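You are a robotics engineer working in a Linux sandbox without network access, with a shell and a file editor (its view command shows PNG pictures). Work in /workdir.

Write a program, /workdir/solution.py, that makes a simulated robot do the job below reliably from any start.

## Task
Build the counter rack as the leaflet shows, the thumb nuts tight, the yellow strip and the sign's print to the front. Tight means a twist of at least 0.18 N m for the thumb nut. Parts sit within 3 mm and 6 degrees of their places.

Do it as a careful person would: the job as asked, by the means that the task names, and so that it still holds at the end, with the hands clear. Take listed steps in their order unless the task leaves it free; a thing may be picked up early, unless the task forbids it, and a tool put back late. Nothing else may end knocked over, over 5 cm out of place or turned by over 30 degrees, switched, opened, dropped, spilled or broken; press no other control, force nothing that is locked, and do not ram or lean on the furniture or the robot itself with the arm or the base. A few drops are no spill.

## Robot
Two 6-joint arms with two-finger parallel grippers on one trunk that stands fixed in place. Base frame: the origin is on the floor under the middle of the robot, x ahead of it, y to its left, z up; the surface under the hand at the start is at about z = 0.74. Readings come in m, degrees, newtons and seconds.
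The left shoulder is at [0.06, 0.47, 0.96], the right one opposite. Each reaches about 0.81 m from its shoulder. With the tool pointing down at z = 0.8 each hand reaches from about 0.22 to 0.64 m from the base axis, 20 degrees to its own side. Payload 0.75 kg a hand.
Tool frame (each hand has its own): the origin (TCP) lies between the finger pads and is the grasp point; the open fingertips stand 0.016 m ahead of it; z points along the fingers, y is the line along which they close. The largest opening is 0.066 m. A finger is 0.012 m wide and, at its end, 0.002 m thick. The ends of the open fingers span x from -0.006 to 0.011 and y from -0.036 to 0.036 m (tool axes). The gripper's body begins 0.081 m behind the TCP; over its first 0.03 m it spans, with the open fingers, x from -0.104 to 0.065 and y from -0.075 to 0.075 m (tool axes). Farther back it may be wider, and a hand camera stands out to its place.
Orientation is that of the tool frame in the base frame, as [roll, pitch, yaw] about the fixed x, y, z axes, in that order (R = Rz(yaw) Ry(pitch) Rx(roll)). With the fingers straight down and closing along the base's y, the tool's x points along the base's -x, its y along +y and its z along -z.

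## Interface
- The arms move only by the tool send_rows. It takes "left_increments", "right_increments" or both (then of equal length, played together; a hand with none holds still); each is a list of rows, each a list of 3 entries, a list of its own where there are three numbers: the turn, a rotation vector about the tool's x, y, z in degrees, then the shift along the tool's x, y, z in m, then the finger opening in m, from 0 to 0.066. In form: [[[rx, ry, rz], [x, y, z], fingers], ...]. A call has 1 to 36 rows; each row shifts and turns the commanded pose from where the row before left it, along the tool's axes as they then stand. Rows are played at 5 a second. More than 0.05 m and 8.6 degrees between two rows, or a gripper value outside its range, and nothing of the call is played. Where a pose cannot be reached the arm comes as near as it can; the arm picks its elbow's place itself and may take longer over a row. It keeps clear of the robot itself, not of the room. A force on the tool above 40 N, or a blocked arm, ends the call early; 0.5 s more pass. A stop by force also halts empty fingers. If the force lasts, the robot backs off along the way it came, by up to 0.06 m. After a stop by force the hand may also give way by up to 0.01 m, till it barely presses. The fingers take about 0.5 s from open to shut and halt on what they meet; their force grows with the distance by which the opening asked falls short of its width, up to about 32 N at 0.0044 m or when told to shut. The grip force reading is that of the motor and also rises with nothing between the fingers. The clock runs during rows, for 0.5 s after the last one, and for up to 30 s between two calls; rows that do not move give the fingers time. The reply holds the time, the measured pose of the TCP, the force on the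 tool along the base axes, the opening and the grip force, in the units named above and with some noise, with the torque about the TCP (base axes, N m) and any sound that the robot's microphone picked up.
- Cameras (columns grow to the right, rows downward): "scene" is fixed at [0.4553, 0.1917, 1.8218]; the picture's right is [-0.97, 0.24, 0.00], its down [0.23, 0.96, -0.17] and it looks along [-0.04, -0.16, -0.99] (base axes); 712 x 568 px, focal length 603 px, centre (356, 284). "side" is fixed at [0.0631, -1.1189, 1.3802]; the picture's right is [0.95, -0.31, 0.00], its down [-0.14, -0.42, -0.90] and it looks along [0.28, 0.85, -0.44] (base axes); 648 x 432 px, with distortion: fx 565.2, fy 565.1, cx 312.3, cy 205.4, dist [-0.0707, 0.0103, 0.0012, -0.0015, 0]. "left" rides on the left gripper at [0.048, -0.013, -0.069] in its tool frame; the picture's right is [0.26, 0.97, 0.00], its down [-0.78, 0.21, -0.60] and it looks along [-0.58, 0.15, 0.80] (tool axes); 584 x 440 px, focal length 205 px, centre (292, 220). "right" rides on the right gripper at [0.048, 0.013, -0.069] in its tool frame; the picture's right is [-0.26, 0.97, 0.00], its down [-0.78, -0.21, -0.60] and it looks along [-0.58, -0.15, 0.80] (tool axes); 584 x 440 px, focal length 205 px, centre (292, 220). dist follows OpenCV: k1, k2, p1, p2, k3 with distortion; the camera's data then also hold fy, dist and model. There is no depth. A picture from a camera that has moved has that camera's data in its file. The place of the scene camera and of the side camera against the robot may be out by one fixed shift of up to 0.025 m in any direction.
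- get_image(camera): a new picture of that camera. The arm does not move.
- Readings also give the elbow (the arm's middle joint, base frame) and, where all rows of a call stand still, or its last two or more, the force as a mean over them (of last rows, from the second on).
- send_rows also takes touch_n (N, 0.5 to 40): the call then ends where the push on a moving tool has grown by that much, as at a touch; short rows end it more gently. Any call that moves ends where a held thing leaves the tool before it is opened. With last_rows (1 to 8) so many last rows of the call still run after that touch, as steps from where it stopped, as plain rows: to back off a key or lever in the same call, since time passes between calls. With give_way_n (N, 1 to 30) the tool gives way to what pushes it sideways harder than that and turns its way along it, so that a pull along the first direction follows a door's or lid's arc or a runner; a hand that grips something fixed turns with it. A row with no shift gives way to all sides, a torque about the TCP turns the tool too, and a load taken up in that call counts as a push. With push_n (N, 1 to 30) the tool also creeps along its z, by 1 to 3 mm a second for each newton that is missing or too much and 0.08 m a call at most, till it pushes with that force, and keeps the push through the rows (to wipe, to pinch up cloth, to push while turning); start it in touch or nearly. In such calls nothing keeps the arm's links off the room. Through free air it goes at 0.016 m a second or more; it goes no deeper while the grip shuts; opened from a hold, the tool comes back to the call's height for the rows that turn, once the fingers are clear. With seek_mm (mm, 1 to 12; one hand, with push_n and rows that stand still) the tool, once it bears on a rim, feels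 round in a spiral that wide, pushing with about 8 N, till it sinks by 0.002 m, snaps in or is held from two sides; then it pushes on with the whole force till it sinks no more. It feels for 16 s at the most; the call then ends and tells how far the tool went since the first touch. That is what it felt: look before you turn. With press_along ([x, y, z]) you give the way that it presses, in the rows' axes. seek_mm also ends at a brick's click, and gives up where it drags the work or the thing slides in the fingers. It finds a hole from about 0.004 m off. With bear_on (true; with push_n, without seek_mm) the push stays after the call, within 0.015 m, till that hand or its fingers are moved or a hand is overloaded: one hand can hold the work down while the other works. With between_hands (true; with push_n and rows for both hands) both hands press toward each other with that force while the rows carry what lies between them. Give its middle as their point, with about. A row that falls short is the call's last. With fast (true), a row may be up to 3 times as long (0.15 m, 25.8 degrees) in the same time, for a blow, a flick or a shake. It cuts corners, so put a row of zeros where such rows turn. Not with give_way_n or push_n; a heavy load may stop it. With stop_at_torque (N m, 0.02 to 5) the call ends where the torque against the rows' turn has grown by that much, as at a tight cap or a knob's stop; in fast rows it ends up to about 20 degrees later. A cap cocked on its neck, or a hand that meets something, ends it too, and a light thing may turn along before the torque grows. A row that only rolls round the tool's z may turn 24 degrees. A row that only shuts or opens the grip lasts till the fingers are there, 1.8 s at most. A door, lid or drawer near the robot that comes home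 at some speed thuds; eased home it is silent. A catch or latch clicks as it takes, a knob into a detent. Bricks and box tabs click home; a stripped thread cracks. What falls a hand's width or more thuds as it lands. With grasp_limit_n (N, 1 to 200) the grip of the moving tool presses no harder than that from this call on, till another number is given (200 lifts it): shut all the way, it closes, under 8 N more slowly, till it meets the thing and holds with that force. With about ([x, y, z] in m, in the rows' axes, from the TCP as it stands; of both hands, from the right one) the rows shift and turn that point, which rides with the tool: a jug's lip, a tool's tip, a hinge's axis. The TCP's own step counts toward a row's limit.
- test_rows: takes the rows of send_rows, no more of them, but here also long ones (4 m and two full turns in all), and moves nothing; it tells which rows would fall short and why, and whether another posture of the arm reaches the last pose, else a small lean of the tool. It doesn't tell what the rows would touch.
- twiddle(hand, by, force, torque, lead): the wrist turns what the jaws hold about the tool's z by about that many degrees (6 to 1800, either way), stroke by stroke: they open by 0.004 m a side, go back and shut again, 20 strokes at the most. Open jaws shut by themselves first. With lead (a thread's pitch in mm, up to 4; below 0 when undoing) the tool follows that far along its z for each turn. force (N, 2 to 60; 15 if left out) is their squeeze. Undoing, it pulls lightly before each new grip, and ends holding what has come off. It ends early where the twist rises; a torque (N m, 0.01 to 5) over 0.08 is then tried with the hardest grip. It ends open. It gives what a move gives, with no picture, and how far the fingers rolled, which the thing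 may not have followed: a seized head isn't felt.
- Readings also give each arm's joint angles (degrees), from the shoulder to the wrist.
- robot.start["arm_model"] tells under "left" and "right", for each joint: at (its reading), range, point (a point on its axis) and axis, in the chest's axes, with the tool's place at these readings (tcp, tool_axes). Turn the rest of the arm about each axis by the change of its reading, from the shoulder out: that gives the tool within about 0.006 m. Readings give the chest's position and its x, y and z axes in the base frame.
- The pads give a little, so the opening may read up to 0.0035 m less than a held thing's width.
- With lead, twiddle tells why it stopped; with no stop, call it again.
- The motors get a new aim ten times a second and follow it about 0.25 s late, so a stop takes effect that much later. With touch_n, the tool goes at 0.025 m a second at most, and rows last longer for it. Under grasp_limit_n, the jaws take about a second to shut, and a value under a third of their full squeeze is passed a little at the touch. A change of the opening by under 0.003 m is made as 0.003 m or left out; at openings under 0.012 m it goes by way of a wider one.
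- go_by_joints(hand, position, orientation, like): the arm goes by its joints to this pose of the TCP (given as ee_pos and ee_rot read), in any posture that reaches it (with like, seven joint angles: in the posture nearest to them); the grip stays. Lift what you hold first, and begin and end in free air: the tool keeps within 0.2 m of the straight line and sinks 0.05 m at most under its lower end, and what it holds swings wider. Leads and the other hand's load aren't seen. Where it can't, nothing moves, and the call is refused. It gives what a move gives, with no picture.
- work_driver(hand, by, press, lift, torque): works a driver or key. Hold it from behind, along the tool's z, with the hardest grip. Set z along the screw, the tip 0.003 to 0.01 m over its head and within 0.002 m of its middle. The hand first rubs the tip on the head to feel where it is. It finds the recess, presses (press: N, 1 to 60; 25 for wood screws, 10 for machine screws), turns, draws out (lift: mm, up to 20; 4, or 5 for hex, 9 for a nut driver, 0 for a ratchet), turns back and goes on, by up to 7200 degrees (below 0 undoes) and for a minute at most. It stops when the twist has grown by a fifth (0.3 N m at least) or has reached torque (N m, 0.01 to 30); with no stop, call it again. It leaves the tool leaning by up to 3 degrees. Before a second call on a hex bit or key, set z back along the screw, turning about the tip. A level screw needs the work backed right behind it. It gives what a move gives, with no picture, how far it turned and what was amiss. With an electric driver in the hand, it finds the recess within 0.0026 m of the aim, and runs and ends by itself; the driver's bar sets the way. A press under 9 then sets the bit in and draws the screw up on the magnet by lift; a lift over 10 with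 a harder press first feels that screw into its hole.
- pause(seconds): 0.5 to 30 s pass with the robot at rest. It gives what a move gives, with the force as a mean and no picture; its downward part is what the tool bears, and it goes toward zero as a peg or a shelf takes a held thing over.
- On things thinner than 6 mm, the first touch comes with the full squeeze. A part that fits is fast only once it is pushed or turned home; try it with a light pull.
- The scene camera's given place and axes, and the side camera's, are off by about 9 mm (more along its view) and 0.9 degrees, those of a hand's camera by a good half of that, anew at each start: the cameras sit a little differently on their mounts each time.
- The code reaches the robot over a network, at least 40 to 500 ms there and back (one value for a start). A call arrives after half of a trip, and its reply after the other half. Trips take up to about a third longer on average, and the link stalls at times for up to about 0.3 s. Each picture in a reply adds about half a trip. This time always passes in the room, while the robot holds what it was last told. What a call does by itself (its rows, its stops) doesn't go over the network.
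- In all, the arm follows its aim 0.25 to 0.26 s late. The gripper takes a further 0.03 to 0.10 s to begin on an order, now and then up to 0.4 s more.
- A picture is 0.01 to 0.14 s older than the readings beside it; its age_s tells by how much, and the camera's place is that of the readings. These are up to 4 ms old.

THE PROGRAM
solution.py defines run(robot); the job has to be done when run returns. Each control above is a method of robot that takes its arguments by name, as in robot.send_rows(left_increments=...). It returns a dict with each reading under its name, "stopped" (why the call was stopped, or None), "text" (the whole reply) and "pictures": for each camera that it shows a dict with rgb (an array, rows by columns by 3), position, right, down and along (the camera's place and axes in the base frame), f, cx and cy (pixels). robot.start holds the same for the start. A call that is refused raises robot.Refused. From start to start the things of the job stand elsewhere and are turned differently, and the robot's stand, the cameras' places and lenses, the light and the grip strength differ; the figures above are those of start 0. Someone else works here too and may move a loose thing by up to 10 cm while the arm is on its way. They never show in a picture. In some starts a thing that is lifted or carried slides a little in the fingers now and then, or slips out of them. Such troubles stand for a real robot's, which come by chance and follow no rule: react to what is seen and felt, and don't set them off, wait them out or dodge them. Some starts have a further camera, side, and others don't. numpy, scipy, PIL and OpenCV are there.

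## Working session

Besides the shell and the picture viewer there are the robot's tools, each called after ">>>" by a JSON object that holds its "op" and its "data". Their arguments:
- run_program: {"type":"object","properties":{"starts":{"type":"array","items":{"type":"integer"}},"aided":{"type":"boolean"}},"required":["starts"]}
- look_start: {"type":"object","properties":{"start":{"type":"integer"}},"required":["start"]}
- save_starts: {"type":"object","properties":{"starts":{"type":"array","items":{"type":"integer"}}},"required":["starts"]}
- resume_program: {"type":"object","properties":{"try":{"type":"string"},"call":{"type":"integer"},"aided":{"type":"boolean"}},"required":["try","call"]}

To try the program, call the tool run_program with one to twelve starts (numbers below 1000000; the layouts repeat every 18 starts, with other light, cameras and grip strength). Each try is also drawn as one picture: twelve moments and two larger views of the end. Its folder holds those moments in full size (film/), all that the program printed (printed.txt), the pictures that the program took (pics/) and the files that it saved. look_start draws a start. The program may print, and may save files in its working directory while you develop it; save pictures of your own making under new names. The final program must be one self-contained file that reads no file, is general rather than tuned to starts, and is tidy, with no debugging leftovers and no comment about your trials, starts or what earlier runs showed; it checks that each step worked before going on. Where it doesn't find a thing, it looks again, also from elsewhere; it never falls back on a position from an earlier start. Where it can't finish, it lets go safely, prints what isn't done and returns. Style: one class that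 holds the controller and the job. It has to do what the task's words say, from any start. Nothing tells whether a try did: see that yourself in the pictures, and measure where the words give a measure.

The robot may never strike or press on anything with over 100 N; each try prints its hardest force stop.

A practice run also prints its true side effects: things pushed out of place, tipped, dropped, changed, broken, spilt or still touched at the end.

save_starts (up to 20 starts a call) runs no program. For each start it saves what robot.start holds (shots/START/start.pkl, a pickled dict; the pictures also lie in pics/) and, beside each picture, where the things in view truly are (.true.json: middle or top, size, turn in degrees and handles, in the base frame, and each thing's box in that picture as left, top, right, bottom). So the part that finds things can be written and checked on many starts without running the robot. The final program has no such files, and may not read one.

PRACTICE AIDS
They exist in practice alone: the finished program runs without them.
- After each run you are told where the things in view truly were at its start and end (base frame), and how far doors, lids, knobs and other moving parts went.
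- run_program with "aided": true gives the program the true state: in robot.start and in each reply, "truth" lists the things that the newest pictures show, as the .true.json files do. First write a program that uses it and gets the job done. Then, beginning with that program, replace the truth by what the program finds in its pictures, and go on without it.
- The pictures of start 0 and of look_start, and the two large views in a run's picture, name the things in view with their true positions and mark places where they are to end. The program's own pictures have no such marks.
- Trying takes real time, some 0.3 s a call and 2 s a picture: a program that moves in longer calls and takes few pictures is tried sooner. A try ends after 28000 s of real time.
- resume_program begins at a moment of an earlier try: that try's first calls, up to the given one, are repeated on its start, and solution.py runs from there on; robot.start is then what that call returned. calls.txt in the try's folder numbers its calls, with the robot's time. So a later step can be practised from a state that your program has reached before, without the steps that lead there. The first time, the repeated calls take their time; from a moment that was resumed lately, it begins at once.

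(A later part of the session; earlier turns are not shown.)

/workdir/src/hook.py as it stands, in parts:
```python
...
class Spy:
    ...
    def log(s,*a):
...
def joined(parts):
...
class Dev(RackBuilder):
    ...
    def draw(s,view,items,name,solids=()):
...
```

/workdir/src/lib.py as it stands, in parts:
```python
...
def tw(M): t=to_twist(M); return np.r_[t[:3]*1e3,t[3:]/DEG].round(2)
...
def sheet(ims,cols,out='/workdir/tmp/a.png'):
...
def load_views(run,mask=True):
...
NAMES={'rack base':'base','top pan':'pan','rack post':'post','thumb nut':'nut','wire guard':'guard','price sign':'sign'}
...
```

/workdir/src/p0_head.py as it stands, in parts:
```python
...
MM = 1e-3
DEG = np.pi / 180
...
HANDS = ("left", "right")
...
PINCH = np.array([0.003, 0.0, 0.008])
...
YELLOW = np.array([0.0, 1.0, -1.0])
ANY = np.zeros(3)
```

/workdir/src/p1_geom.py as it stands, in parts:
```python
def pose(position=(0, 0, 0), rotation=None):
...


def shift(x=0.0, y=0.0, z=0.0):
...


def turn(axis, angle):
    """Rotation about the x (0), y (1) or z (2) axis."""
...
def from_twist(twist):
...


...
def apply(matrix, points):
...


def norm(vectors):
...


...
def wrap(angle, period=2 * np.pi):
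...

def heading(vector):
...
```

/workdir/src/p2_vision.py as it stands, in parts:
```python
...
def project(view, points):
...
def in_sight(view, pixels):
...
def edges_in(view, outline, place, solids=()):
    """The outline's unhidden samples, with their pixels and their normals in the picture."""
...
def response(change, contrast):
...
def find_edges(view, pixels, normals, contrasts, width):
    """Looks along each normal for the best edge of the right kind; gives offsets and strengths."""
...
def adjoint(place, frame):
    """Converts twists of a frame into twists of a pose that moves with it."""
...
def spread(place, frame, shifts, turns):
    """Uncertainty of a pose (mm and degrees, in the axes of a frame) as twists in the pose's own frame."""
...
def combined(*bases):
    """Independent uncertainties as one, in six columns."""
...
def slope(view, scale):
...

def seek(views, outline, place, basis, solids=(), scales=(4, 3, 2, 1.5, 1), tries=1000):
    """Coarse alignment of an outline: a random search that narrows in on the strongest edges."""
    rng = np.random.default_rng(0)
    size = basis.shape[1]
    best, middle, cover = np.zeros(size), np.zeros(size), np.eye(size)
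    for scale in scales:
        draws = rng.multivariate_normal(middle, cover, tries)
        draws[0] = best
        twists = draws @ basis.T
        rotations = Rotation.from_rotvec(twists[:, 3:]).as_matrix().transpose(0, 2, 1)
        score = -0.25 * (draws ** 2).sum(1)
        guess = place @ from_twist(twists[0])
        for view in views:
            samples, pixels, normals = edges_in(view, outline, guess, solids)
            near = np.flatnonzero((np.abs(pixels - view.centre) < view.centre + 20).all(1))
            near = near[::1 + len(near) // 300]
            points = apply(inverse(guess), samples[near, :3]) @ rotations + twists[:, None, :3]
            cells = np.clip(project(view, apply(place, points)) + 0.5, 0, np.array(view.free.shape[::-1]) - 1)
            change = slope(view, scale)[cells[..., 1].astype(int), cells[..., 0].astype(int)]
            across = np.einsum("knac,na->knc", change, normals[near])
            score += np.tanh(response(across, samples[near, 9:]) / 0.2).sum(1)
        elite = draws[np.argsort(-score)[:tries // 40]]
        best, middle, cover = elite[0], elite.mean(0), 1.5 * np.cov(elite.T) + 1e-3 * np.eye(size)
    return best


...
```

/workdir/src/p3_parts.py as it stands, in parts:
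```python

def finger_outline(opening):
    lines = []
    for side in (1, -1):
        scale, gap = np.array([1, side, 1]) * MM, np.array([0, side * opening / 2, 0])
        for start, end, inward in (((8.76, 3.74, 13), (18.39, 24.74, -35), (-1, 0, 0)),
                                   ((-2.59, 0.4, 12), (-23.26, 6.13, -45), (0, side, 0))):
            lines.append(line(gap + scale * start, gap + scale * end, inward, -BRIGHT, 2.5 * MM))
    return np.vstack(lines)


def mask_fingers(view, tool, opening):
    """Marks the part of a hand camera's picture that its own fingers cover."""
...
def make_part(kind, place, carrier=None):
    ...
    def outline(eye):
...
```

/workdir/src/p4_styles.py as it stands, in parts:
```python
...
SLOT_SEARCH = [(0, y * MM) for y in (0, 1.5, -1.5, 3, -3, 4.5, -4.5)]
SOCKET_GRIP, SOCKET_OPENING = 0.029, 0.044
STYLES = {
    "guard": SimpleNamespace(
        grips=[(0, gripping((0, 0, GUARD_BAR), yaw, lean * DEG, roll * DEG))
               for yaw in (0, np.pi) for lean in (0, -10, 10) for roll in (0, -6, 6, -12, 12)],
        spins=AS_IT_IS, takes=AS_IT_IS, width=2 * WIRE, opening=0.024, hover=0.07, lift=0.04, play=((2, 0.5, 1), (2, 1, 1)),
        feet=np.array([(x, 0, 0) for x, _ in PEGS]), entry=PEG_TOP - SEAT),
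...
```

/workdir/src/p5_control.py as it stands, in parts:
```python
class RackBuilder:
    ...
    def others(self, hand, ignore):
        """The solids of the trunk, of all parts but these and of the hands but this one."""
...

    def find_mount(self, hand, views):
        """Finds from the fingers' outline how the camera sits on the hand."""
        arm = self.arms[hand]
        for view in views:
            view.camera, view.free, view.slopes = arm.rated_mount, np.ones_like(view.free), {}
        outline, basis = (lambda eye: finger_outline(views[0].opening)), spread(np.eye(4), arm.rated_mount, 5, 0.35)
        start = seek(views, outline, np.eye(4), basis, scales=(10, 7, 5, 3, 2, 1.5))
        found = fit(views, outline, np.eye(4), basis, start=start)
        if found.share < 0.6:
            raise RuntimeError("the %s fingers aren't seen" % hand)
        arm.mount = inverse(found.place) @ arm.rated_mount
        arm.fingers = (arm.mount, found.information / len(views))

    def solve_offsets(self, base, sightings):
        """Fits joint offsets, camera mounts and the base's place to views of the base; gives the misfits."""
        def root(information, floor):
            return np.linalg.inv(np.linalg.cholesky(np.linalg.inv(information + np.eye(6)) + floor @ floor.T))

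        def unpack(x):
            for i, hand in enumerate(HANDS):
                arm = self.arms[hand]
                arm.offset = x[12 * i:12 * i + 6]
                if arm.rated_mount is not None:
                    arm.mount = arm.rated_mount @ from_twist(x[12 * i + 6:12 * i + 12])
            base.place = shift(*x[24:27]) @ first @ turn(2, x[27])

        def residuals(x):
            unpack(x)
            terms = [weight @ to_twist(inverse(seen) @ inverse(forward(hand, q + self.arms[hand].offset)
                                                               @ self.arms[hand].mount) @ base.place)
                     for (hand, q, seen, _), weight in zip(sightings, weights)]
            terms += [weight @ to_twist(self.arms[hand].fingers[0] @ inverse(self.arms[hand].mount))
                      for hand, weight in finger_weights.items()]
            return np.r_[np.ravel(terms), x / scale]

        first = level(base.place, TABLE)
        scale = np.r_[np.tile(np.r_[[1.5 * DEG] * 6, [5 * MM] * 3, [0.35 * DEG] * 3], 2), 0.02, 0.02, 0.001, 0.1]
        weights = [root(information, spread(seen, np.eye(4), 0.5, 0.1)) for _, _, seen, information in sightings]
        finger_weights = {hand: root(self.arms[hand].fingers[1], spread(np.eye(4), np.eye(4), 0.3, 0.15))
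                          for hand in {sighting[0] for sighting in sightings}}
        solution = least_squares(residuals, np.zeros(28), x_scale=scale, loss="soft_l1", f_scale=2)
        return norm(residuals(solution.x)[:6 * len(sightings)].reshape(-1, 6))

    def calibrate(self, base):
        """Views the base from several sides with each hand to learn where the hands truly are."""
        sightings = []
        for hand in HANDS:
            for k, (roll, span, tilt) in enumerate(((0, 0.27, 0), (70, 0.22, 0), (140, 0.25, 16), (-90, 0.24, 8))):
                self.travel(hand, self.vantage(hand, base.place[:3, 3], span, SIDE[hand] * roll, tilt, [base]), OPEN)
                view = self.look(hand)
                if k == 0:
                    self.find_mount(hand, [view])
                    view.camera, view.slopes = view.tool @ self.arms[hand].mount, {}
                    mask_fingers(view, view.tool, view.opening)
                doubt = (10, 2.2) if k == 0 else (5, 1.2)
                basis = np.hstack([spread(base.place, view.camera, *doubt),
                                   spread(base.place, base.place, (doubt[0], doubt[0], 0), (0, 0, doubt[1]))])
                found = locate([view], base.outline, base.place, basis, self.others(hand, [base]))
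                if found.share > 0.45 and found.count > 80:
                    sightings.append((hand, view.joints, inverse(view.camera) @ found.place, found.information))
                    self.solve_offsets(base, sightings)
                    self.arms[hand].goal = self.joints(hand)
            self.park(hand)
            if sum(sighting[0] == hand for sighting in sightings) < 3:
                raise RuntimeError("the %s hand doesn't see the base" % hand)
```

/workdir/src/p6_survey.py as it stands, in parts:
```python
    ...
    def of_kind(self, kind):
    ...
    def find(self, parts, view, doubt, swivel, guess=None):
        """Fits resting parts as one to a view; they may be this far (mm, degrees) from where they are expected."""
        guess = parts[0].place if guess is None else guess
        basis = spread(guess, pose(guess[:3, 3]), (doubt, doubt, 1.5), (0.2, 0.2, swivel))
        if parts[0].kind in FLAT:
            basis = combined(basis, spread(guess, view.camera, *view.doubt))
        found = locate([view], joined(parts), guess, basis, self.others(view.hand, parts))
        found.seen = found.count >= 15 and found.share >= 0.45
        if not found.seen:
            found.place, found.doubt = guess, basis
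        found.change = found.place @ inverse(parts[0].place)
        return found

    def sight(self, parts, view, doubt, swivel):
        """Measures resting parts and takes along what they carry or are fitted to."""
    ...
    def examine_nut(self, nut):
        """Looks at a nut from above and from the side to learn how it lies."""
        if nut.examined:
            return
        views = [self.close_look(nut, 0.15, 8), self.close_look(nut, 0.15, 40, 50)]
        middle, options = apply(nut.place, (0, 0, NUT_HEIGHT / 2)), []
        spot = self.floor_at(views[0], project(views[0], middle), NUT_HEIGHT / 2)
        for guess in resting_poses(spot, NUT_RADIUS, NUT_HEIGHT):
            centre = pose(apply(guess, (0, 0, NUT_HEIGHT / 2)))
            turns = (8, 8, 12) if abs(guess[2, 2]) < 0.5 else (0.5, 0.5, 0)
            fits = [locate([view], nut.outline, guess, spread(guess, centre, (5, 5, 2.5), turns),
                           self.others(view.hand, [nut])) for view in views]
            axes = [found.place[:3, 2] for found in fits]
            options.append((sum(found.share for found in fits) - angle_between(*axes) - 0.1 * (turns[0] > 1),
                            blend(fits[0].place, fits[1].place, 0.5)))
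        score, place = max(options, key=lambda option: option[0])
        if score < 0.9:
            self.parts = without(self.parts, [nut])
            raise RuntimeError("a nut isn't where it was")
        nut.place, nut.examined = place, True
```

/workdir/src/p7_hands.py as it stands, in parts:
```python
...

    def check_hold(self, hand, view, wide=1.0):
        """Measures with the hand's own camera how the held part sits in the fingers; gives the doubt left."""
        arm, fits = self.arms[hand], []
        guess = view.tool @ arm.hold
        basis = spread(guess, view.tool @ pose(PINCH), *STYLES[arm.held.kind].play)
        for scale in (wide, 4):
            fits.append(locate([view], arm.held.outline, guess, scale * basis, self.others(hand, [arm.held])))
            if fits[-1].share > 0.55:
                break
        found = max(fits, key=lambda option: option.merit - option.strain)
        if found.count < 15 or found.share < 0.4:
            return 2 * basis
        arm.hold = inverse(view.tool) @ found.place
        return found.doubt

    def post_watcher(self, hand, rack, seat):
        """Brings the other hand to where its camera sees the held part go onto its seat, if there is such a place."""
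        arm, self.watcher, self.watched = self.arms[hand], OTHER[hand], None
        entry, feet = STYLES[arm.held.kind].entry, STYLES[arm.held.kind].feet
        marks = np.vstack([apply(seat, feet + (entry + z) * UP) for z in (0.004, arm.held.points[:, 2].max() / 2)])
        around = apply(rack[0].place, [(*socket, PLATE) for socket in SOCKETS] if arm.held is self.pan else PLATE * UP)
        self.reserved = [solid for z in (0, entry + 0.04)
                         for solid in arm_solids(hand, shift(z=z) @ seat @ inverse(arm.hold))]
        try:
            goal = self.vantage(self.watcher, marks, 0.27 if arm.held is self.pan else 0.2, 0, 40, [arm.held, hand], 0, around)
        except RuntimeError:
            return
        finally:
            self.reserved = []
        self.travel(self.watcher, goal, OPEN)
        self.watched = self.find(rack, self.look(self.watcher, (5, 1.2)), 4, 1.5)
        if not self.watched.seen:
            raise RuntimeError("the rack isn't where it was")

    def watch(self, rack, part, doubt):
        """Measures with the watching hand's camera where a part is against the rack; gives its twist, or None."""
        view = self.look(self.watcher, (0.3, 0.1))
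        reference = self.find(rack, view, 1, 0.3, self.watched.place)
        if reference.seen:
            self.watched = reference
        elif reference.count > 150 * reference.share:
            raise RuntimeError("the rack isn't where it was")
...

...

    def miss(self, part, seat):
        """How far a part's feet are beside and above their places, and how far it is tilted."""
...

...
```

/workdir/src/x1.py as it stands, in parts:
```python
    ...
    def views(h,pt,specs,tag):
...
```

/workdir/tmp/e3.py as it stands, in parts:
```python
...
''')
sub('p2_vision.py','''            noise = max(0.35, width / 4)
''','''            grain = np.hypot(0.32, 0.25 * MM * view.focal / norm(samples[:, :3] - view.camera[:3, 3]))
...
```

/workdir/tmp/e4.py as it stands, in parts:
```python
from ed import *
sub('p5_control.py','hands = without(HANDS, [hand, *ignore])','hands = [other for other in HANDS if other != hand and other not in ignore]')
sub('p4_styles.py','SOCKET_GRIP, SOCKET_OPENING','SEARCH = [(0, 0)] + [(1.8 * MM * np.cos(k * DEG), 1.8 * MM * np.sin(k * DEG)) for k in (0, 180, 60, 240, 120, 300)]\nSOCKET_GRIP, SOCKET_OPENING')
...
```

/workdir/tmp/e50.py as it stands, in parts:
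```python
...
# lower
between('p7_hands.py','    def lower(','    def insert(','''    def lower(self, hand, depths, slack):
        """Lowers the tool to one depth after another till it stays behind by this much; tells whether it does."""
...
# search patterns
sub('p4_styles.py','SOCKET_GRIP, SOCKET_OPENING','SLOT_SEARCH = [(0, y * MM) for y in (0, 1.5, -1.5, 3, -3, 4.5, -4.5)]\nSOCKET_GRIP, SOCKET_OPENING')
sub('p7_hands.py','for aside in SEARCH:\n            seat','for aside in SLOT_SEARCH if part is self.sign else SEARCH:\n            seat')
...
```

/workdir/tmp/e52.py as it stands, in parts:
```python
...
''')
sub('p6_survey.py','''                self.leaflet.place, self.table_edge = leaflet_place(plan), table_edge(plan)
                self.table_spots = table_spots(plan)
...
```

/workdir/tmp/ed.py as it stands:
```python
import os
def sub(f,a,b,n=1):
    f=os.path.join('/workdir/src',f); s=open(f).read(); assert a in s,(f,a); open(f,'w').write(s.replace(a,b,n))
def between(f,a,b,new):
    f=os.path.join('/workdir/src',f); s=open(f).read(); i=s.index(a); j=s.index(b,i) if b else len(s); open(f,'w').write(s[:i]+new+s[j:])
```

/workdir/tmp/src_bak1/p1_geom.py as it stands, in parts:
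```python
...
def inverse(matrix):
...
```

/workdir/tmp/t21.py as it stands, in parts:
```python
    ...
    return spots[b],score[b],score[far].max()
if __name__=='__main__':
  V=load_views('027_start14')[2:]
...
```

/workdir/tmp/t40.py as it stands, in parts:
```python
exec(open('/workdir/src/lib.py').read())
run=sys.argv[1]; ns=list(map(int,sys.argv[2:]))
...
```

View /workdir/tmp/a.png

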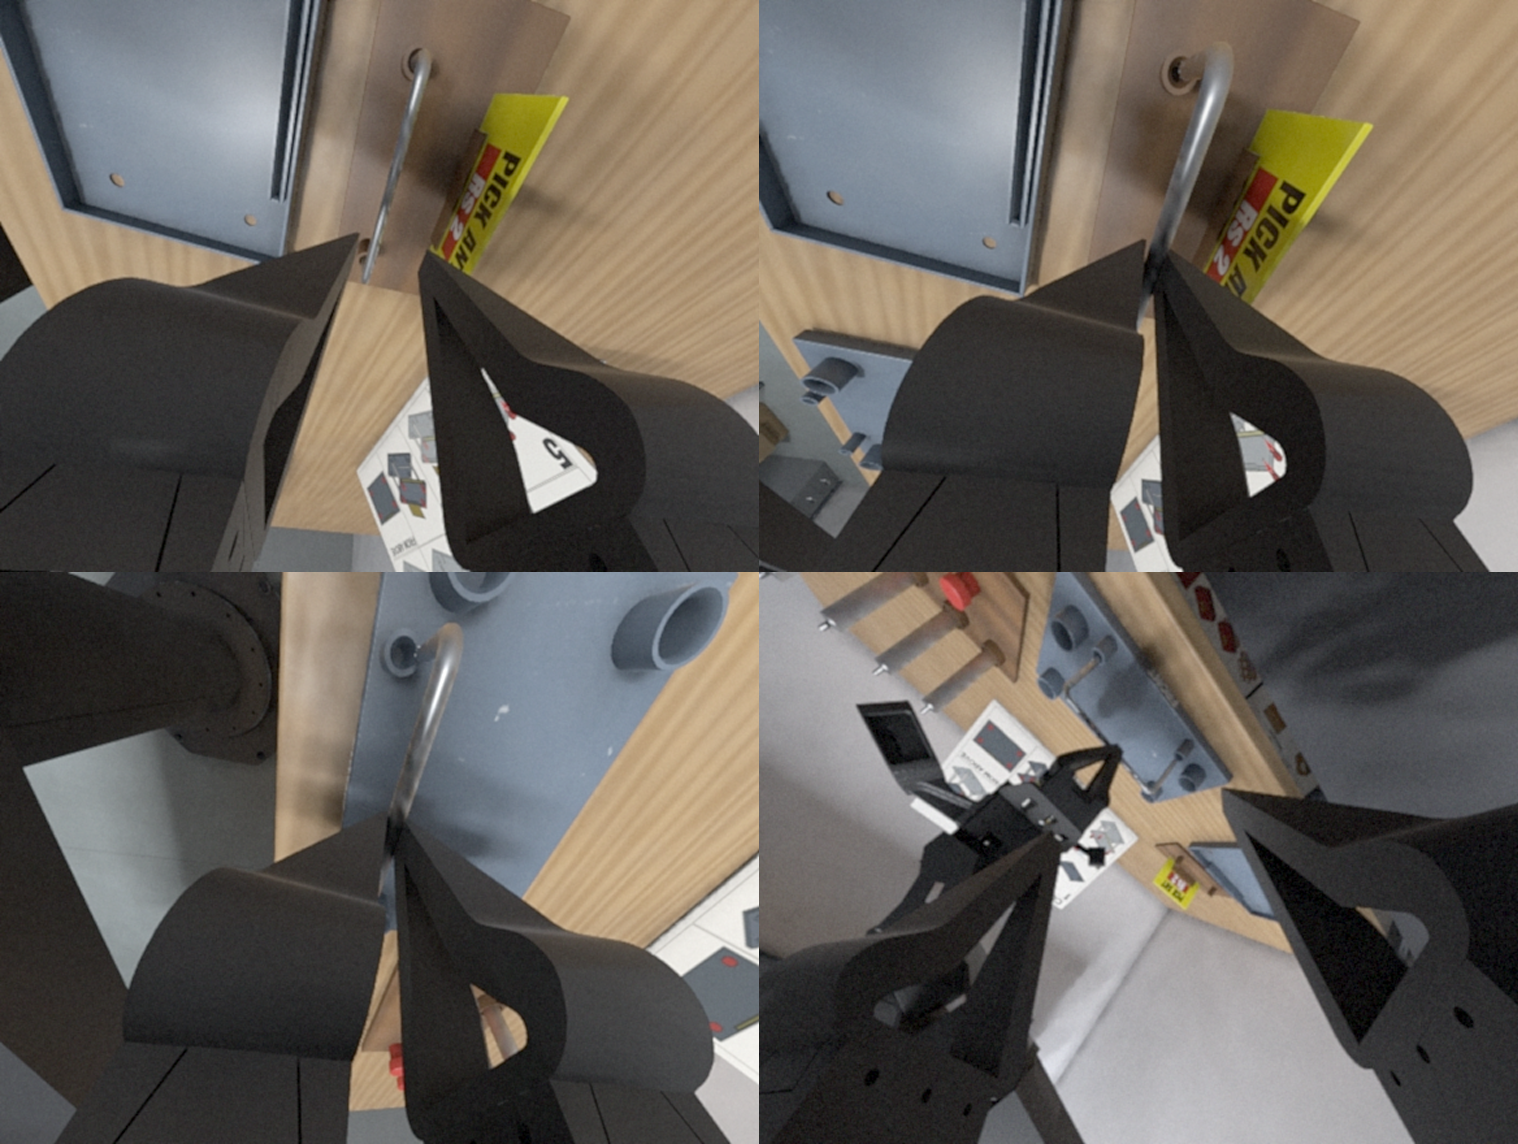

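```bash
cd /workdir; cp -r src tmp/src_bak_0600; cd tmp; cat > e1.py <<'E'
from ed import *
between('p2_vision.py','def seek(views','def finger_outline','''def target(view, outline, place, basis, solids=()):
    """An outline to be looked for in a view; the basis turns the unknowns of a fit into a twist of its pose."""
    return SimpleNamespace(view=view, outline=outline, place=place, basis=basis, solids=solids)


def seek(targets, scales=(4, 3, 2, 1.5, 1), tries=1000):
    """Coarse alignment of outlines: a random search that narrows in on the strongest edges."""
    rng = np.random.default_rng(0)
    size = targets[0].basis.shape[1]
    best, middle, cover = np.zeros(size), np.zeros(size), np.eye(size)
    for scale in scales:
        draws = rng.multivariate_normal(middle, cover, tries)
        draws[0] = best
        score = -0.25 * (draws ** 2).sum(1)
        for item in targets:
            view, twists = item.view, draws @ item.basis.T
            rotations = Rotation.from_rotvec(twists[:, 3:]).as_matrix().transpose(0, 2, 1)
            guess = item.place @ from_twist(twists[0])
            samples, pixels, normals = edges_in(view, item.outline, guess, item.solids)
            near = np.flatnonzero((np.abs(pixels - view.centre) < view.centre + 20).all(1))
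            near = near[::1 + len(near) // 300]
            points = apply(inverse(guess), samples[near, :3]) @ rotations + twists[:, None, :3]
            cells = np.clip(project(view, apply(item.place, points)) + 0.5, 0, np.array(view.free.shape[::-1]) - 1)
            change = slope(view, scale)[cells[..., 1].astype(int), cells[..., 0].astype(int)]
            across = np.einsum("knac,na->knc", change, normals[near])
            score += np.tanh(response(across, samples[near, 9:]) / 0.2).sum(1)
        elite = draws[np.argsort(-score)[:tries // 40]]
        best, middle, cover = elite[0], elite.mean(0), 1.5 * np.cov(elite.T) + 1e-3 * np.eye(size)
    return best


def match_edges(item, state, width):
    """Matches an outline with the edges near it.

    Gives its pose, what the edges tell about a twist of that pose (an information matrix and a pull),
    how many samples are visible and how many of them have found their edge.
    """
    view, place = item.view, item.place @ from_twist(item.basis @ state)
    match = SimpleNamespace(place=place, information=np.zeros((6, 6)), pull=np.zeros(6), visible=0, count=0)
    samples, pixels, normals = edges_in(view, item.outline, place, item.solids)
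    seen = in_sight(view, pixels)
    if seen.any():
        samples, pixels, normals = samples[seen], pixels[seen], normals[seen]
        offsets, strength = find_edges(view, pixels, normals, samples[:, 9:], width)
        local = apply(inverse(place), samples[:, :3])
        rates = np.array([((project(view, apply(place @ from_twist(step), local)) - pixels) * normals).sum(1)
                          for step in np.eye(6) * 1e-6]).T / 1e-6
        grain = np.hypot(0.32, 0.25 * MM * view.focal / norm(samples[:, :3] - view.camera[:3, 3]))
        noise = np.maximum(grain, width / 4)
        weight = np.clip(strength / 0.06, 0, 1) ** 2 / (noise * (1 + (offsets / noise) ** 2)) ** 2
        swell = rates.T @ weight / (weight.sum() + 1 / EDGE_BIAS ** 2)
        match.information = rates.T @ (rates * weight[:, None]) - np.outer(swell, rates.T @ weight)
        match.pull = rates.T @ (weight * offsets) - swell * (weight @ offsets)
        match.visible, match.count = len(samples), int(((np.abs(offsets) < 2.2 * grain) & (strength > 0.025)).sum())
    return match


def fit(targets, start, widths=(4, 3, 2, 2, 1.5, 1.5)):
    """Fine alignment of outlines with the edges in their views.

    The pose, the information and the doubt that remains are those of the first outline.
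    """
    state = start.copy()
    for width in widths:
        matches = [match_edges(item, state, width) for item in targets]
        sureness, pull = np.eye(len(state)), -state
        for item, match in zip(targets, matches):
            sureness += item.basis.T @ match.information @ item.basis
            pull += item.basis.T @ match.pull
        state += np.linalg.solve(sureness, pull)
    first, (sizes, axes) = targets[0], np.linalg.eigh(sureness)
    count, visible = sum(match.count for match in matches), max(sum(match.visible for match in matches), 1)
    return SimpleNamespace(place=first.place @ from_twist(first.basis @ state), information=matches[0].information,
                           doubt=first.basis @ axes * 2 / np.sqrt(np.maximum(sizes, 1) + 3), state=state,
                           strain=norm(state), count=count, share=count / visible, merit=count ** 2 / visible)


def locate(*targets):
    """The better of a fit from the expected poses and one from a coarse search round them."""
    starts = np.zeros(targets[0].basis.shape[1]), seek(targets)
    return max((fit(targets, start) for start in starts), key=lambda found: found.count - found.strain ** 2)


''')
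sub('p0_head.py','ANY = np.zeros(3)\n','ANY = np.zeros(3)\n# By how many pixels all edges of an outline may seem to lie inside or outside it.\nEDGE_BIAS = 0.3\n')
sub('p6_survey.py','locate([view], joined(parts), guess, basis, self.others(view.hand, parts))','locate(target(view, joined(parts), guess, basis, self.others(view.hand, parts)))')
sub('p6_survey.py','''locate([view], nut.outline, guess, spread(guess, centre, (5, 5, 2.5), turns),
                           self.others(view.hand, [nut])) for view in views]''','''locate(target(view, nut.outline, guess, spread(guess, centre, (5, 5, 2.5), turns),
                                  self.others(view.hand, [nut]))) for view in views]''')
between('p5_control.py','    def find_mount','    def solve_offsets','''    def find_mount(self, view):
        """Finds from the fingers' outline how the camera sits on the hand."""
        arm = self.arms[view.hand]
        view.camera, view.free = arm.rated_mount, np.ones_like(view.free)
        fingers = [target(view, lambda eye: finger_outline(view.opening), np.eye(4),
                          spread(np.eye(4), arm.rated_mount, 5, 0.35))]
        found = fit(fingers, seek(fingers, scales=(10, 7, 5, 3, 2, 1.5)))
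        if found.share < 0.6:
            raise RuntimeError("the %s fingers aren't seen" % view.hand)
        arm.mount = inverse(found.place) @ arm.rated_mount
        arm.fingers = (arm.mount, found.information)
        view.camera, view.slopes = view.tool @ arm.mount, {}
        mask_fingers(view, view.tool, view.opening)

''')
sub('p5_control.py','''                    self.find_mount(hand, [view])
                    view.camera, view.slopes = view.tool @ self.arms[hand].mount, {}
                    mask_fingers(view, view.tool, view.opening)
''','''                    self.find_mount(view)
''')
sub('p5_control.py','locate([view], base.outline, base.place, basis, self.others(hand, [base]))','locate(target(view, base.outline, base.place, basis, self.others(hand, [base])))')
E
python3 e1.py; cd ../runs; for r in 029_start{20,21,23,29,30,31,33,35}; do echo $r; grep -E "^\[[0-9]+\] (PICK|WATCHER|  held)" $r/log.txt | grep -vE "nut" | awk '{printf "%s %s %s %s | ", $1,$2,$3,$4} END {print ""}' | cut -c1-700; done; python3 - <<'E'
import pickle
V=pickle.load(open('/workdir/runs/029_start30/views.pkl','rb'))
print([t for t in V[40]['truth'] if t['name'] in('rack base','rack post','wire guard','price sign','top pan')][:4])
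E
```

```text
029_start20
[41] held [-0.1 0.1 | [139] PICK guard left | [152] PICK guard left | [167] PICK guard left | [180] PICK guard left | [193] PICK guard left | 
029_start21
[48] held [-0.1 0.1 | [90] PICK guard left | [105] PICK guard left | [112] held [ 1.3 | [114] WATCHER True [-0.2109 | [133] PICK post right | [141] held [-1.7 -0.5 | [143] WATCHER True [-0.1104 | [158] PICK post right | [166] held [-1.5 -0.2 | [168] WATCHER True [0.004 | [183] PICK post right | [191] held [-2. -0.3 | [193] WATCHER True [-0.1579 | [213] PICK post right | [221] held [-1.1 -0.2 | [223] WATCHER True [-0.1377 | [246] PICK pan left | [253] held [-4.1 1.1 | [255] WATCHER True [ | [286] held [ 0.1 | [306] held [-1.9 -0.2 | [390] held [ 1. | [411] held [-1. -0.2 | [489] held [-1. 0.1 | [583] held [-2.3 -0.1 | [659] PICK sign left | [672] held [ 4.7 | [675] WATCHER True [-0.1867 | 
029_start23
[48] held [ 1.3 | [88] PICK guard left | [96] held [ 0.3 | [98] WATCHER True [-0.1886 | [116] PICK post right | [126] held [-1.5 -0.1 | [128] WATCHER True [-0.108 | [149] PICK post right | [156] held [-2.3 -0.1 | [158] WATCHER True [-0.0031 | [179] PICK post right | [187] held [-1.5 -0.3 | [189] WATCHER True [-0.1803 | [205] PICK post right | [212] held [-1.7 -0.2 | [214] WATCHER True [0.025 | [233] PICK pan left | [240] held [-0.8 0.7 | [242] WATCHER True [-0.0215 | [279] held [-0.7 -0.1 | [299] held [-0.3 0.4 | [374] held [-0.6 -0. | [396] held [-0.2 0.3 | [477] held [-0.3 0.2 | [558] held [ 0.3 | [625] PICK sign left | [633] held [ 3.8 | [636] WATCHER True [-0.2055 | [765] WATCHER True [-
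029_start29
[48] held [ 0.9 | [68] held [ 0.6 | [88] held [ 0.2 | [127] PICK guard left | [135] held [-5. 0.9 | [137] WATCHER True [-0.2266 | [248] PICK guard right | [259] PICK guard right | [270] PICK guard right | [281] PICK guard right | 
029_start30
[49] held [ 1.4 | [89] PICK guard left | [97] held [-2.8 0.5 | [99] WATCHER True [-0.2102 | [122] PICK post right | [130] held [-1.6 -0.3 | [132] WATCHER True [-0.1114 | [152] PICK post right | [160] held [-1.4 0. | [162] WATCHER True [0.0033 | [177] PICK post right | [184] held [-0.4 -0.4 | [186] WATCHER True [-0.1829 | [211] PICK post right | [219] held [-2.2 -0.3 | [221] WATCHER True [-0.1395 | [240] PICK pan left | [247] held [-1.7 -0.1 | [249] WATCHER True [-0.0246 | [284] held [ 0.6 | [303] held [ 0.3 | [379] held [ 0.3 | [400] held [-0. -0. | [487] held [-1.8 -0.2 | [578] held [-0.2 -0.1 | [733] PICK sign left | [742] held [ 1.5 | [745] WATCHER True [-0.1675 | 
029_start31
[46] held [ 0.8 | [73] held [ 0.1 | [128] PICK guard left | [136] held [ 1.3 | [138] WATCHER True [-0.2056 | [166] PICK post right | [174] held [-3.9 -0.4 | [176] WATCHER True [-0.0594 | [207] PICK post right | [215] held [-1.6 -0.3 | [217] WATCHER True [0.0545 | [240] PICK post right | [247] held [-0.6 -0.3 | [249] WATCHER True [-0.1967 | [268] PICK post right | [277] held [ 0.1 | [279] WATCHER True [-0.1424 | [310] PICK pan left | [318] held [-1.7 0.3 | [320] WATCHER True [-0.0111 | [350] held [-0.1 -0.3 | [372] held [-0.5 -0. | [452] held [ 0.8 | [473] held [-0.5 -0.3 | [653] held [-0.3 -0.3 | [739] held [ 0.6 | [892] PICK sign left | [900] held [-0.2 -0. | [903] WATCHER True [-0.2054 | [
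029_start33
[49] held [ 0.4 | [91] PICK guard left | [98] held [-0.8 -0.2 | [100] WATCHER True [-0.2069 | [121] PICK post right | [129] held [ 0. | [136] WATCHER True [-0.1073 | [236] WATCHER True [-0.1066 | [342] WATCHER True [-0.051 | [384] PICK post right | [394] held [ 0.1 | [396] WATCHER True [-0.0043 | [414] PICK post right | [422] held [ 1. | [424] WATCHER True [-0.1791 | [449] PICK post right | [457] held [-1.5 -0.1 | [459] WATCHER True [-0.1364 | [489] PICK pan left | [496] held [-3.3 -0.3 | [498] WATCHER True [-0.021 | [557] held [ 0.3 | [576] held [ 0.1 | [654] held [-0.9 -0.1 | [677] held [-2.2 0.3 | [792] held [-0.1 -0.3 | [881] held [-0.4 -0.2 | [955] PICK sign left | [964] held [ 2.2 | [9
029_start35
[49] held [ 0.8 | [88] PICK guard left | [97] held [-4.8 0.4 | [99] WATCHER True [-0.2098 | [150] PICK guard right | [161] PICK guard right | [172] PICK guard right | [183] PICK guard right | 
[{'name': 'rack base', 'centre': [0.397, 0.011, 0.759], 'size': [0.25, 0.16, 0.038], 'yaw': -89.0, 'tilt': 0, 'foot_top_z': [0.74, 0.778]}, {'name': 'top pan', 'centre': [0.423, 0.391, 0.751], 'size': [0.25, 0.16, 0.022], 'yaw': -86.0, 'tilt': 0, 'foot_top_z': [0.74, 0.762]}, {'name': 'rack post', 'centre': [0.533, -0.171, 0.819], 'size': [0.02, 0.02, 0.138], 'yaw': -90.0, 'tilt': 0, 'foot_top_z': [0.75, 0.888]}, {'name': 'rack post', 'centre': [0.533, -0.227, 0.819], 'size': [0.02, 0.02, 0.138], 'yaw': -90.0, 'tilt': 0, 'foot_top_z': [0.75, 0.888]}]Traceback (most recent call last):
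  File "/workdir/tmp/e1.py", line 2, in <module>
    between('p2_vision.py','def seek(views','def finger_outline','''def target(view, outline, place, basis, solids=()):
    ~~~~~~~^^^^^^^^^^^^^^^^^^^^^^^^^^^^^^^^^^^^^^^^^^^^^^^^^^^^^^^^^^^^^^^^^^^^^^^^^^^^^^^^^^^^^^^^^^^^^^^^^^^^^^^^^^^^
        """An outline to be looked for in a view; the basis turns the unknowns of a fit into a twist of its pose."""
        ^^^^^^^^^^^^^^^^^^^^^^^^^^^^^^^^^^^^^^^^^^^^^^^^^^^^^^^^^^^^^^^^^^^^^^^^^^^^^^^^^^^^^^^^^^^^^^^^^^^^^^^^^^^^
    ...<80 lines>...
    
    
    ''')
    ^^^^
  File "/workdir/tmp/ed.py", line 5, in between
    f=os.path.join('/workdir/src',f); s=open(f).read(); i=s.index(a); j=s.index(b,i) if b else len(s); open(f,'w').write(s[:i]+new+s[j:])
                                                                        ~~~~~~~^^^^^
ValueError: substring not found
```

```bash
cd /workdir/src; grep -n "^def \|^[A-Z_]* = " p2_vision.py | tail -5; head -3 p3_parts.py; cd ../tmp; sed -i "s/between('p2_vision.py','def seek(views','def finger_outline'/between('p2_vision.py','def seek(views',None/" e1.py; python3 e1.py; tail -4 ../src/p2_vision.py; head -4 ../src/p3_parts.py
```

```text
166:def combined(*bases):
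172:def slope(view, scale):
181:def seek(views, outline, place, basis, solids=(), scales=(4, 3, 2, 1.5, 1), tries=1000):
207:def fit(views, outline, place, basis, solids=(), start=None, widths=(4, 3, 2, 2, 1.5, 1.5)):
242:def locate(views, outline, place, basis, solids=()):

def finger_outline(opening):
    lines = []
    starts = np.zeros(targets[0].basis.shape[1]), seek(targets)
    return max((fit(targets, start) for start in starts), key=lambda found: found.count - found.strain ** 2)



def finger_outline(opening):
    lines = []
    for side in (1, -1):
```

```bash
cd /workdir/tmp; cat > e2.py <<'E'
from ed import *
s=open('/workdir/src/p2_vision.py').read().rstrip('\n')+'\n\n'; open('/workdir/src/p2_vision.py','w').write(s)
between('p7_hands.py','    def check_hold(','    def post_watcher','''    def check_hold(self, hand, view, second=None, rack_doubt=np.zeros((6, 6))):
        """Measures how the held part sits in the fingers, in the hand's own view and perhaps the watcher's too.

        It is looked for where it was gripped, and farther off only if it has plainly slid. As far as the second
        view shows the rack to stand elsewhere, within its doubt, that goes into the hold as well.
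        """
        arm, part, fits = self.arms[hand], self.arms[hand].held, []
        guess = view.tool @ arm.grasp
        play = spread(guess, view.tool @ pose(PINCH), *STYLES[part.kind].play)
        for scale in (arm.looseness, SLID):
            targets = [target(view, part.outline, guess, np.pad(scale * play, ((0, 0), (0, 12 * bool(second)))),
                              self.others(hand, [part]))]
            if second:
                slack = combined(adjoint(guess, self.watched.place) @ self.watched.doubt, spread(guess, guess, 0.4, 0.2))
                targets.append(target(second, part.outline, guess, np.hstack([scale * play, rack_doubt, slack]),
                                      self.others(second.hand, [part])))
            fits.append(locate(*targets))
            if fits[-1].share > 0.65:
                break
        found = fits[0]
        if fits[-1].share > max(found.share + 0.12, 0.5):
            found = fits[-1]
            arm.grasp, arm.looseness = inverse(view.tool) @ found.place, max(arm.looseness, 1.5)
        if found.count >= 15 and found.share >= 0.35:
            arm.hold = inverse(view.tool) @ found.place
            if second:
                arm.hold = arm.hold @ from_twist(rack_doubt @ found.state[6:12])
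        part.place = self.tool(hand) @ arm.hold

''')
between('p7_hands.py','    def watch(','    def miss(','''    def watch(self, rack):
        """A view from the watching hand, with its camera set where it truly is against the rack."""
        view = self.look(self.watcher, (0.3, 0.1))
        reference = self.find(rack, view, 1, 0.3, self.watched.place)
        if reference.seen:
            self.watched = reference
        elif reference.count > 150 * reference.share:
            raise RuntimeError("the rack isn't where it was")
        view.camera = inverse(reference.change) @ view.camera
        return view

    def measure(self, hand, rack):
        """Updates where the rack is and how the held part sits in the fingers, from one or both cameras."""
        arm, view = self.arms[hand], self.look(hand)
        found = self.sight(rack, view, self.rack_doubt, self.rack_doubt / 4)
        self.rack_doubt = min(np.hypot(0.8, norm(found.doubt[:2]).max() / MM), 4)
        if self.watched is not None:
            self.check_hold(hand, view, self.watch(rack), adjoint(view.tool @ arm.grasp, found.place) @ found.doubt)
        elif found.seen:
            self.check_hold(hand, view)
        else:
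            raise RuntimeError("the %s can't be seen against the rack" % arm.held.kind)

''')
sub('p4_styles.py','SOCKET_GRIP, SOCKET_OPENING','SLID = 5\nSOCKET_GRIP, SOCKET_OPENING')
E
python3 e2.py
cat > t41.py <<'E'
import sys,glob
exec(open('/workdir/src/lib.py').read())
exec(''.join(open(f).read() for f in sorted(glob.glob('/workdir/src/p[5-8]*_*.py'))))
import re
def episodes(run):
    out=[]; L=open(f'/workdir/runs/{run}/log.txt').read().split('\n'); held=None; cur=None
    V=load_views(run)
    for i,v in enumerate(V):
        h=[h for h in HANDS if v.hold[h]]
        k=(h[0],v.hold[h[0]][0]) if h else None
        if k!=held and k and k[1]!='nut': cur=dict(run=run,hand=k[0],kind=k[1],views=[],before=V[i-1]); out.append(cur)
        if k and k[1]!='nut': cur['views'].append(v)
        held=k
    return out
class Off(RackBuilder):
    def __init__(s): s.reserved=[]; s.watched=None
    def tool(s,hand): return s.v.tools[hand]
    def look(s,hand,doubt=(1.5,.3)):
        v=s.q.pop(0); assert v.hand==hand; w=SimpleNamespace(**v.__dict__); w.doubt=doubt; s.v=v; s.seen.append(w); return w
def truth(v,kind,near=None):
    T=[t for t in v.truth or [] if NAMES.get(t['name'])==kind]
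    if near is not None: T=sorted(T,key=lambda t:norm(np.array(t['centre'][:2])-near[:2]))
    return T[0] if T else None
def replay(ep,watch=True,limit=6):
    s=Off(); hand,kind,V=ep['hand'],ep['kind'],ep['views']; s.seen=[]; s.q=list(V); res=[]
    s.parts=[make_part(k,p.copy()) for k,p in V[0].parts]; s.base,s.pan=s.parts[:2]
    H=V[0].hold[hand][1]; part=min(s.of_kind(kind),key=lambda p:norm(p.place[:3,3]-(V[0].tool@H)[:3,3]))
    for p in s.parts:
        if p is not part and p.kind in('guard','post','pan','nut') and norm(apply(inverse(s.base.place),p.place[:3,3])[:2]/[.12,.08])<1.4 and p.place[2,3]>.752: p.carrier=s.base; p.fitted=True
    s.arms={h:SimpleNamespace(held=None,hold=None) for h in HANDS}; arm=s.arms[hand]; arm.held,arm.hold,arm.grasp,arm.looseness=part,H,H,1
    s.check_hold(hand,s.look(hand)); first=tw(inverse(H)@arm.hold)
    rack=[s.base]+s.of_kind('post') if kind=='pan' else [s.pan]+s.of_kind('nut') if kind=='sign' else [s.base]
    while s.q and len(res)<limit:
        if s.q[0].hand!=hand:
            s.watcher=s.q[0].hand; s.watched=s.find(rack,s.look(s.watcher,(5,1.2)),4,1.5); s.rack_doubt=4; continue
        if len(s.q)<2 or s.q[1].hand==hand or s.watched is None: break
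        if not watch: w=s.watched; s.watched=None
        try: s.measure(hand,rack)
        except RuntimeError as e: res.append((s.v.n,str(e))); break
        if not watch: s.watched=w; s.v=s.q.pop(0)
        v=s.v; B=truth(v,rack[0].kind); T=truth(v,kind,part.place[:3,3])
        if not(B and T): continue
        yaw=np.clip(heading(rack[0].place[:3,0]),(B['yaw']-.5)*DEG,(B['yaw']+.5)*DEG); M=shift(*B['centre'][:2],B['foot_top_z'][0])@turn(2,yaw)
        rel=inverse(rack[0].place)@part.place; c=apply(rel,(part.points.min(0)+part.points.max(0))/2)
        res.append((v.n,((c-apply(inverse(M),T['centre']))*1e3).round(1),tw(rel)[3:].round(1),T['tilt'],round(wrap((T['yaw']-B['yaw'])*DEG)/DEG),round(T['foot_top_z'][0]-B['foot_top_z'][0],3),tw(inverse(H)@arm.grasp).any()))
    return first,res,s
if __name__=='__main__':
    kinds=sys.argv[1].split(','); watch=int(sys.argv[2]); verbose=int(sys.argv[3]); E=[]
    for code in sys.argv[4:]: exec(code)
    for run in sorted(os.path.basename(f) for f in glob.glob('/workdir/runs/029_start*')):
        for ep in episodes(run):
            if ep['kind'] in kinds:
                first,res,s=replay(ep,watch,4)
                if verbose: print(run,ep['kind'],'first',first)
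                for r in res:
                    if verbose: print('   ',*r)
                    if len(r)>2: E.append(np.r_[r[1],norm(r[2][:2])-r[3]])
    E=np.array(E); print(kinds,len(E),'mean',E.mean(0).round(2),'rms',np.sqrt((E**2).mean(0)).round(2),'max',abs(E).max(0).round(1))
E
time python3 t41.py guard 1 1
```

```text
029_start21 guard first [ 0.26 -0.35  0.12 -0.33 -0.05  0.15]
    117 [-0.1 -1.1  2.2] [ 0.6 -0.2 -0.3] 1 0 0.069 False
    122 [ 1.5 -0.9  3.2] [-0.9 -0.1 -0.4] 1 0 0.038 False
    126 [ 0.5 -1.1  0.7] [-0.5  0.   0. ] 1 0 0.016 False
029_start23 guard first [ 0.46  0.07  0.78 -0.31 -0.37  0.41]
    101 [0.4 0.7 0.8] [ 0.2 -0.3 -0. ] 0 0 0.067 False
    105 [ 0.   0.5 -1.6] [0.3 0.2 0.5] 1 1 0.041 False
    109 [ 1.1  0.2 -0.6] [0.2 0.3 0.4] 0 1 0.016 False
029_start29 guard first [ 4.23 -1.45  0.8  -2.07 -0.92  0.08]
    140 [-0.4  0.3  2.2] [ 4.1  3.6 -0.2] 5 0 0.056 False
    145 [-0.5  0.1  3.6] [ 7.3  1.5 -1.9] 6 -3 0.035 False
    151 [-1.7  0.4  4.5] [ 8.   1.1 -4. ] 9 -3 0.036 False
    155 [ 0.2  3.5 -1.2] [9.6 1.7 0.8] 8 -2 0.037 True
029_start30 guard first [0.85 0.47 0.14 0.03 0.55 1.07]
    102 [ 0.2 -0.6  0.3] [-1.1 -2.3 -1. ] 2 -1 0.071 False
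    105 [ 0.6  0.4 -0.4] [-0.4 -1.9 -0.9] 2 -1 0.039 False
    108 [ 0.1 -0.4  0.4] [-0.2 -1.1 -1.2] 1 -2 0.042 False
    111 [0.2 0.3 0. ] [-0.  -0.5 -0.8] 1 -2 0.043 False
029_start31 guard first [-0.47  0.47  0.24  0.45  0.17  0.11]
    141 [ 0.5 -0.1  0.7] [-0.2 -1.  -0.3] 1 0 0.067 False
    147 [ 0.2 -1.2 -0.6] [-1.  -1.2  0.1] 0 0 0.041 False
    151 [ 1.2 -1.4 -0.8] [-3.  -1.7 -0.9] 1 0 0.043 False
    155 [ 0.3 -0.  -0.8] [-1.2  0.4 -0.4] 1 0 0.041 False
029_start33 guard first [ 0.65  0.67 -0.44  0.82 -0.01  0.05]
    103 [ 0.7 -0.   0.4] [-0.8 -0.3  0.7] 1 1 0.068 False
    107 [ 1.1 -0.4 -1.3] [-1.4 -3.1 -0.1] 2 0 0.04 False
    110 [ 1.4  0.1 -1.5] [-0.8 -1.8 -0.5] 1 0 0.046 False
    114 [ 0.8  0.6 -1.6] [-0.7 -0.4  0. ] 0 0 0.016 False
029_start35 guard first [ 3.64 -4.16  0.18 -4.34 -0.02 -0.4 ]
    102 [ 0.9 -0.2  0.3] [3.2 0.5 0.2] 3 0 0.068 False
    111 [ 0.  -0.2 -0.7] [ 2.3 -0.8 -0.2] 3 0 0.041 False
    119 [ 0.4 -0.7  0.5] [4.5 1.7 0.4] 6 0 0.038 False
    123 [ 0.8 -0.4  0.6] [8.1 0.4 0.6] 8 1 0.042 False
['guard'] 26 mean [ 0.4  -0.06  0.36  0.3 ] rms [0.77 0.92 1.63 0.91] max [1.7 3.5 4.5 2.4]
real	0m46.274s
user	0m43.742s
sys	0m2.112s
```

```bash
cd /workdir/tmp; cat > t42.py <<'E'
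import sys; sys.argv=['']
exec(open('t41.py').read().split("if __name__")[0])
ims=[]
for run in ('029_start29','029_start35','029_start21','029_start30','029_start33','029_start31'):
    ep=[e for e in episodes(run) if e['kind']=='guard'][0]; v=ep['views'][0]; H=v.hold[v.hand][1]
    first,res,s=replay(ep,1,0)
    u=project(v,apply(v.tool@H,[(x,0,z) for x in(-.06,.06) for z in(0,.055)])); u=u[np.argsort(u[:,1])[:2]].mean(0)
    b=(u[0]-45,u[1]-35,u[0]+45,u[1]+70)
    ims.append(draw(v,[(guard_outline,v.tool@H),(guard_outline,v.tool@s.arms[v.hand].hold)],5,b,gamma=.7))
sheet(ims,3)
E
python3 t42.py
```

```text
(no output)
```

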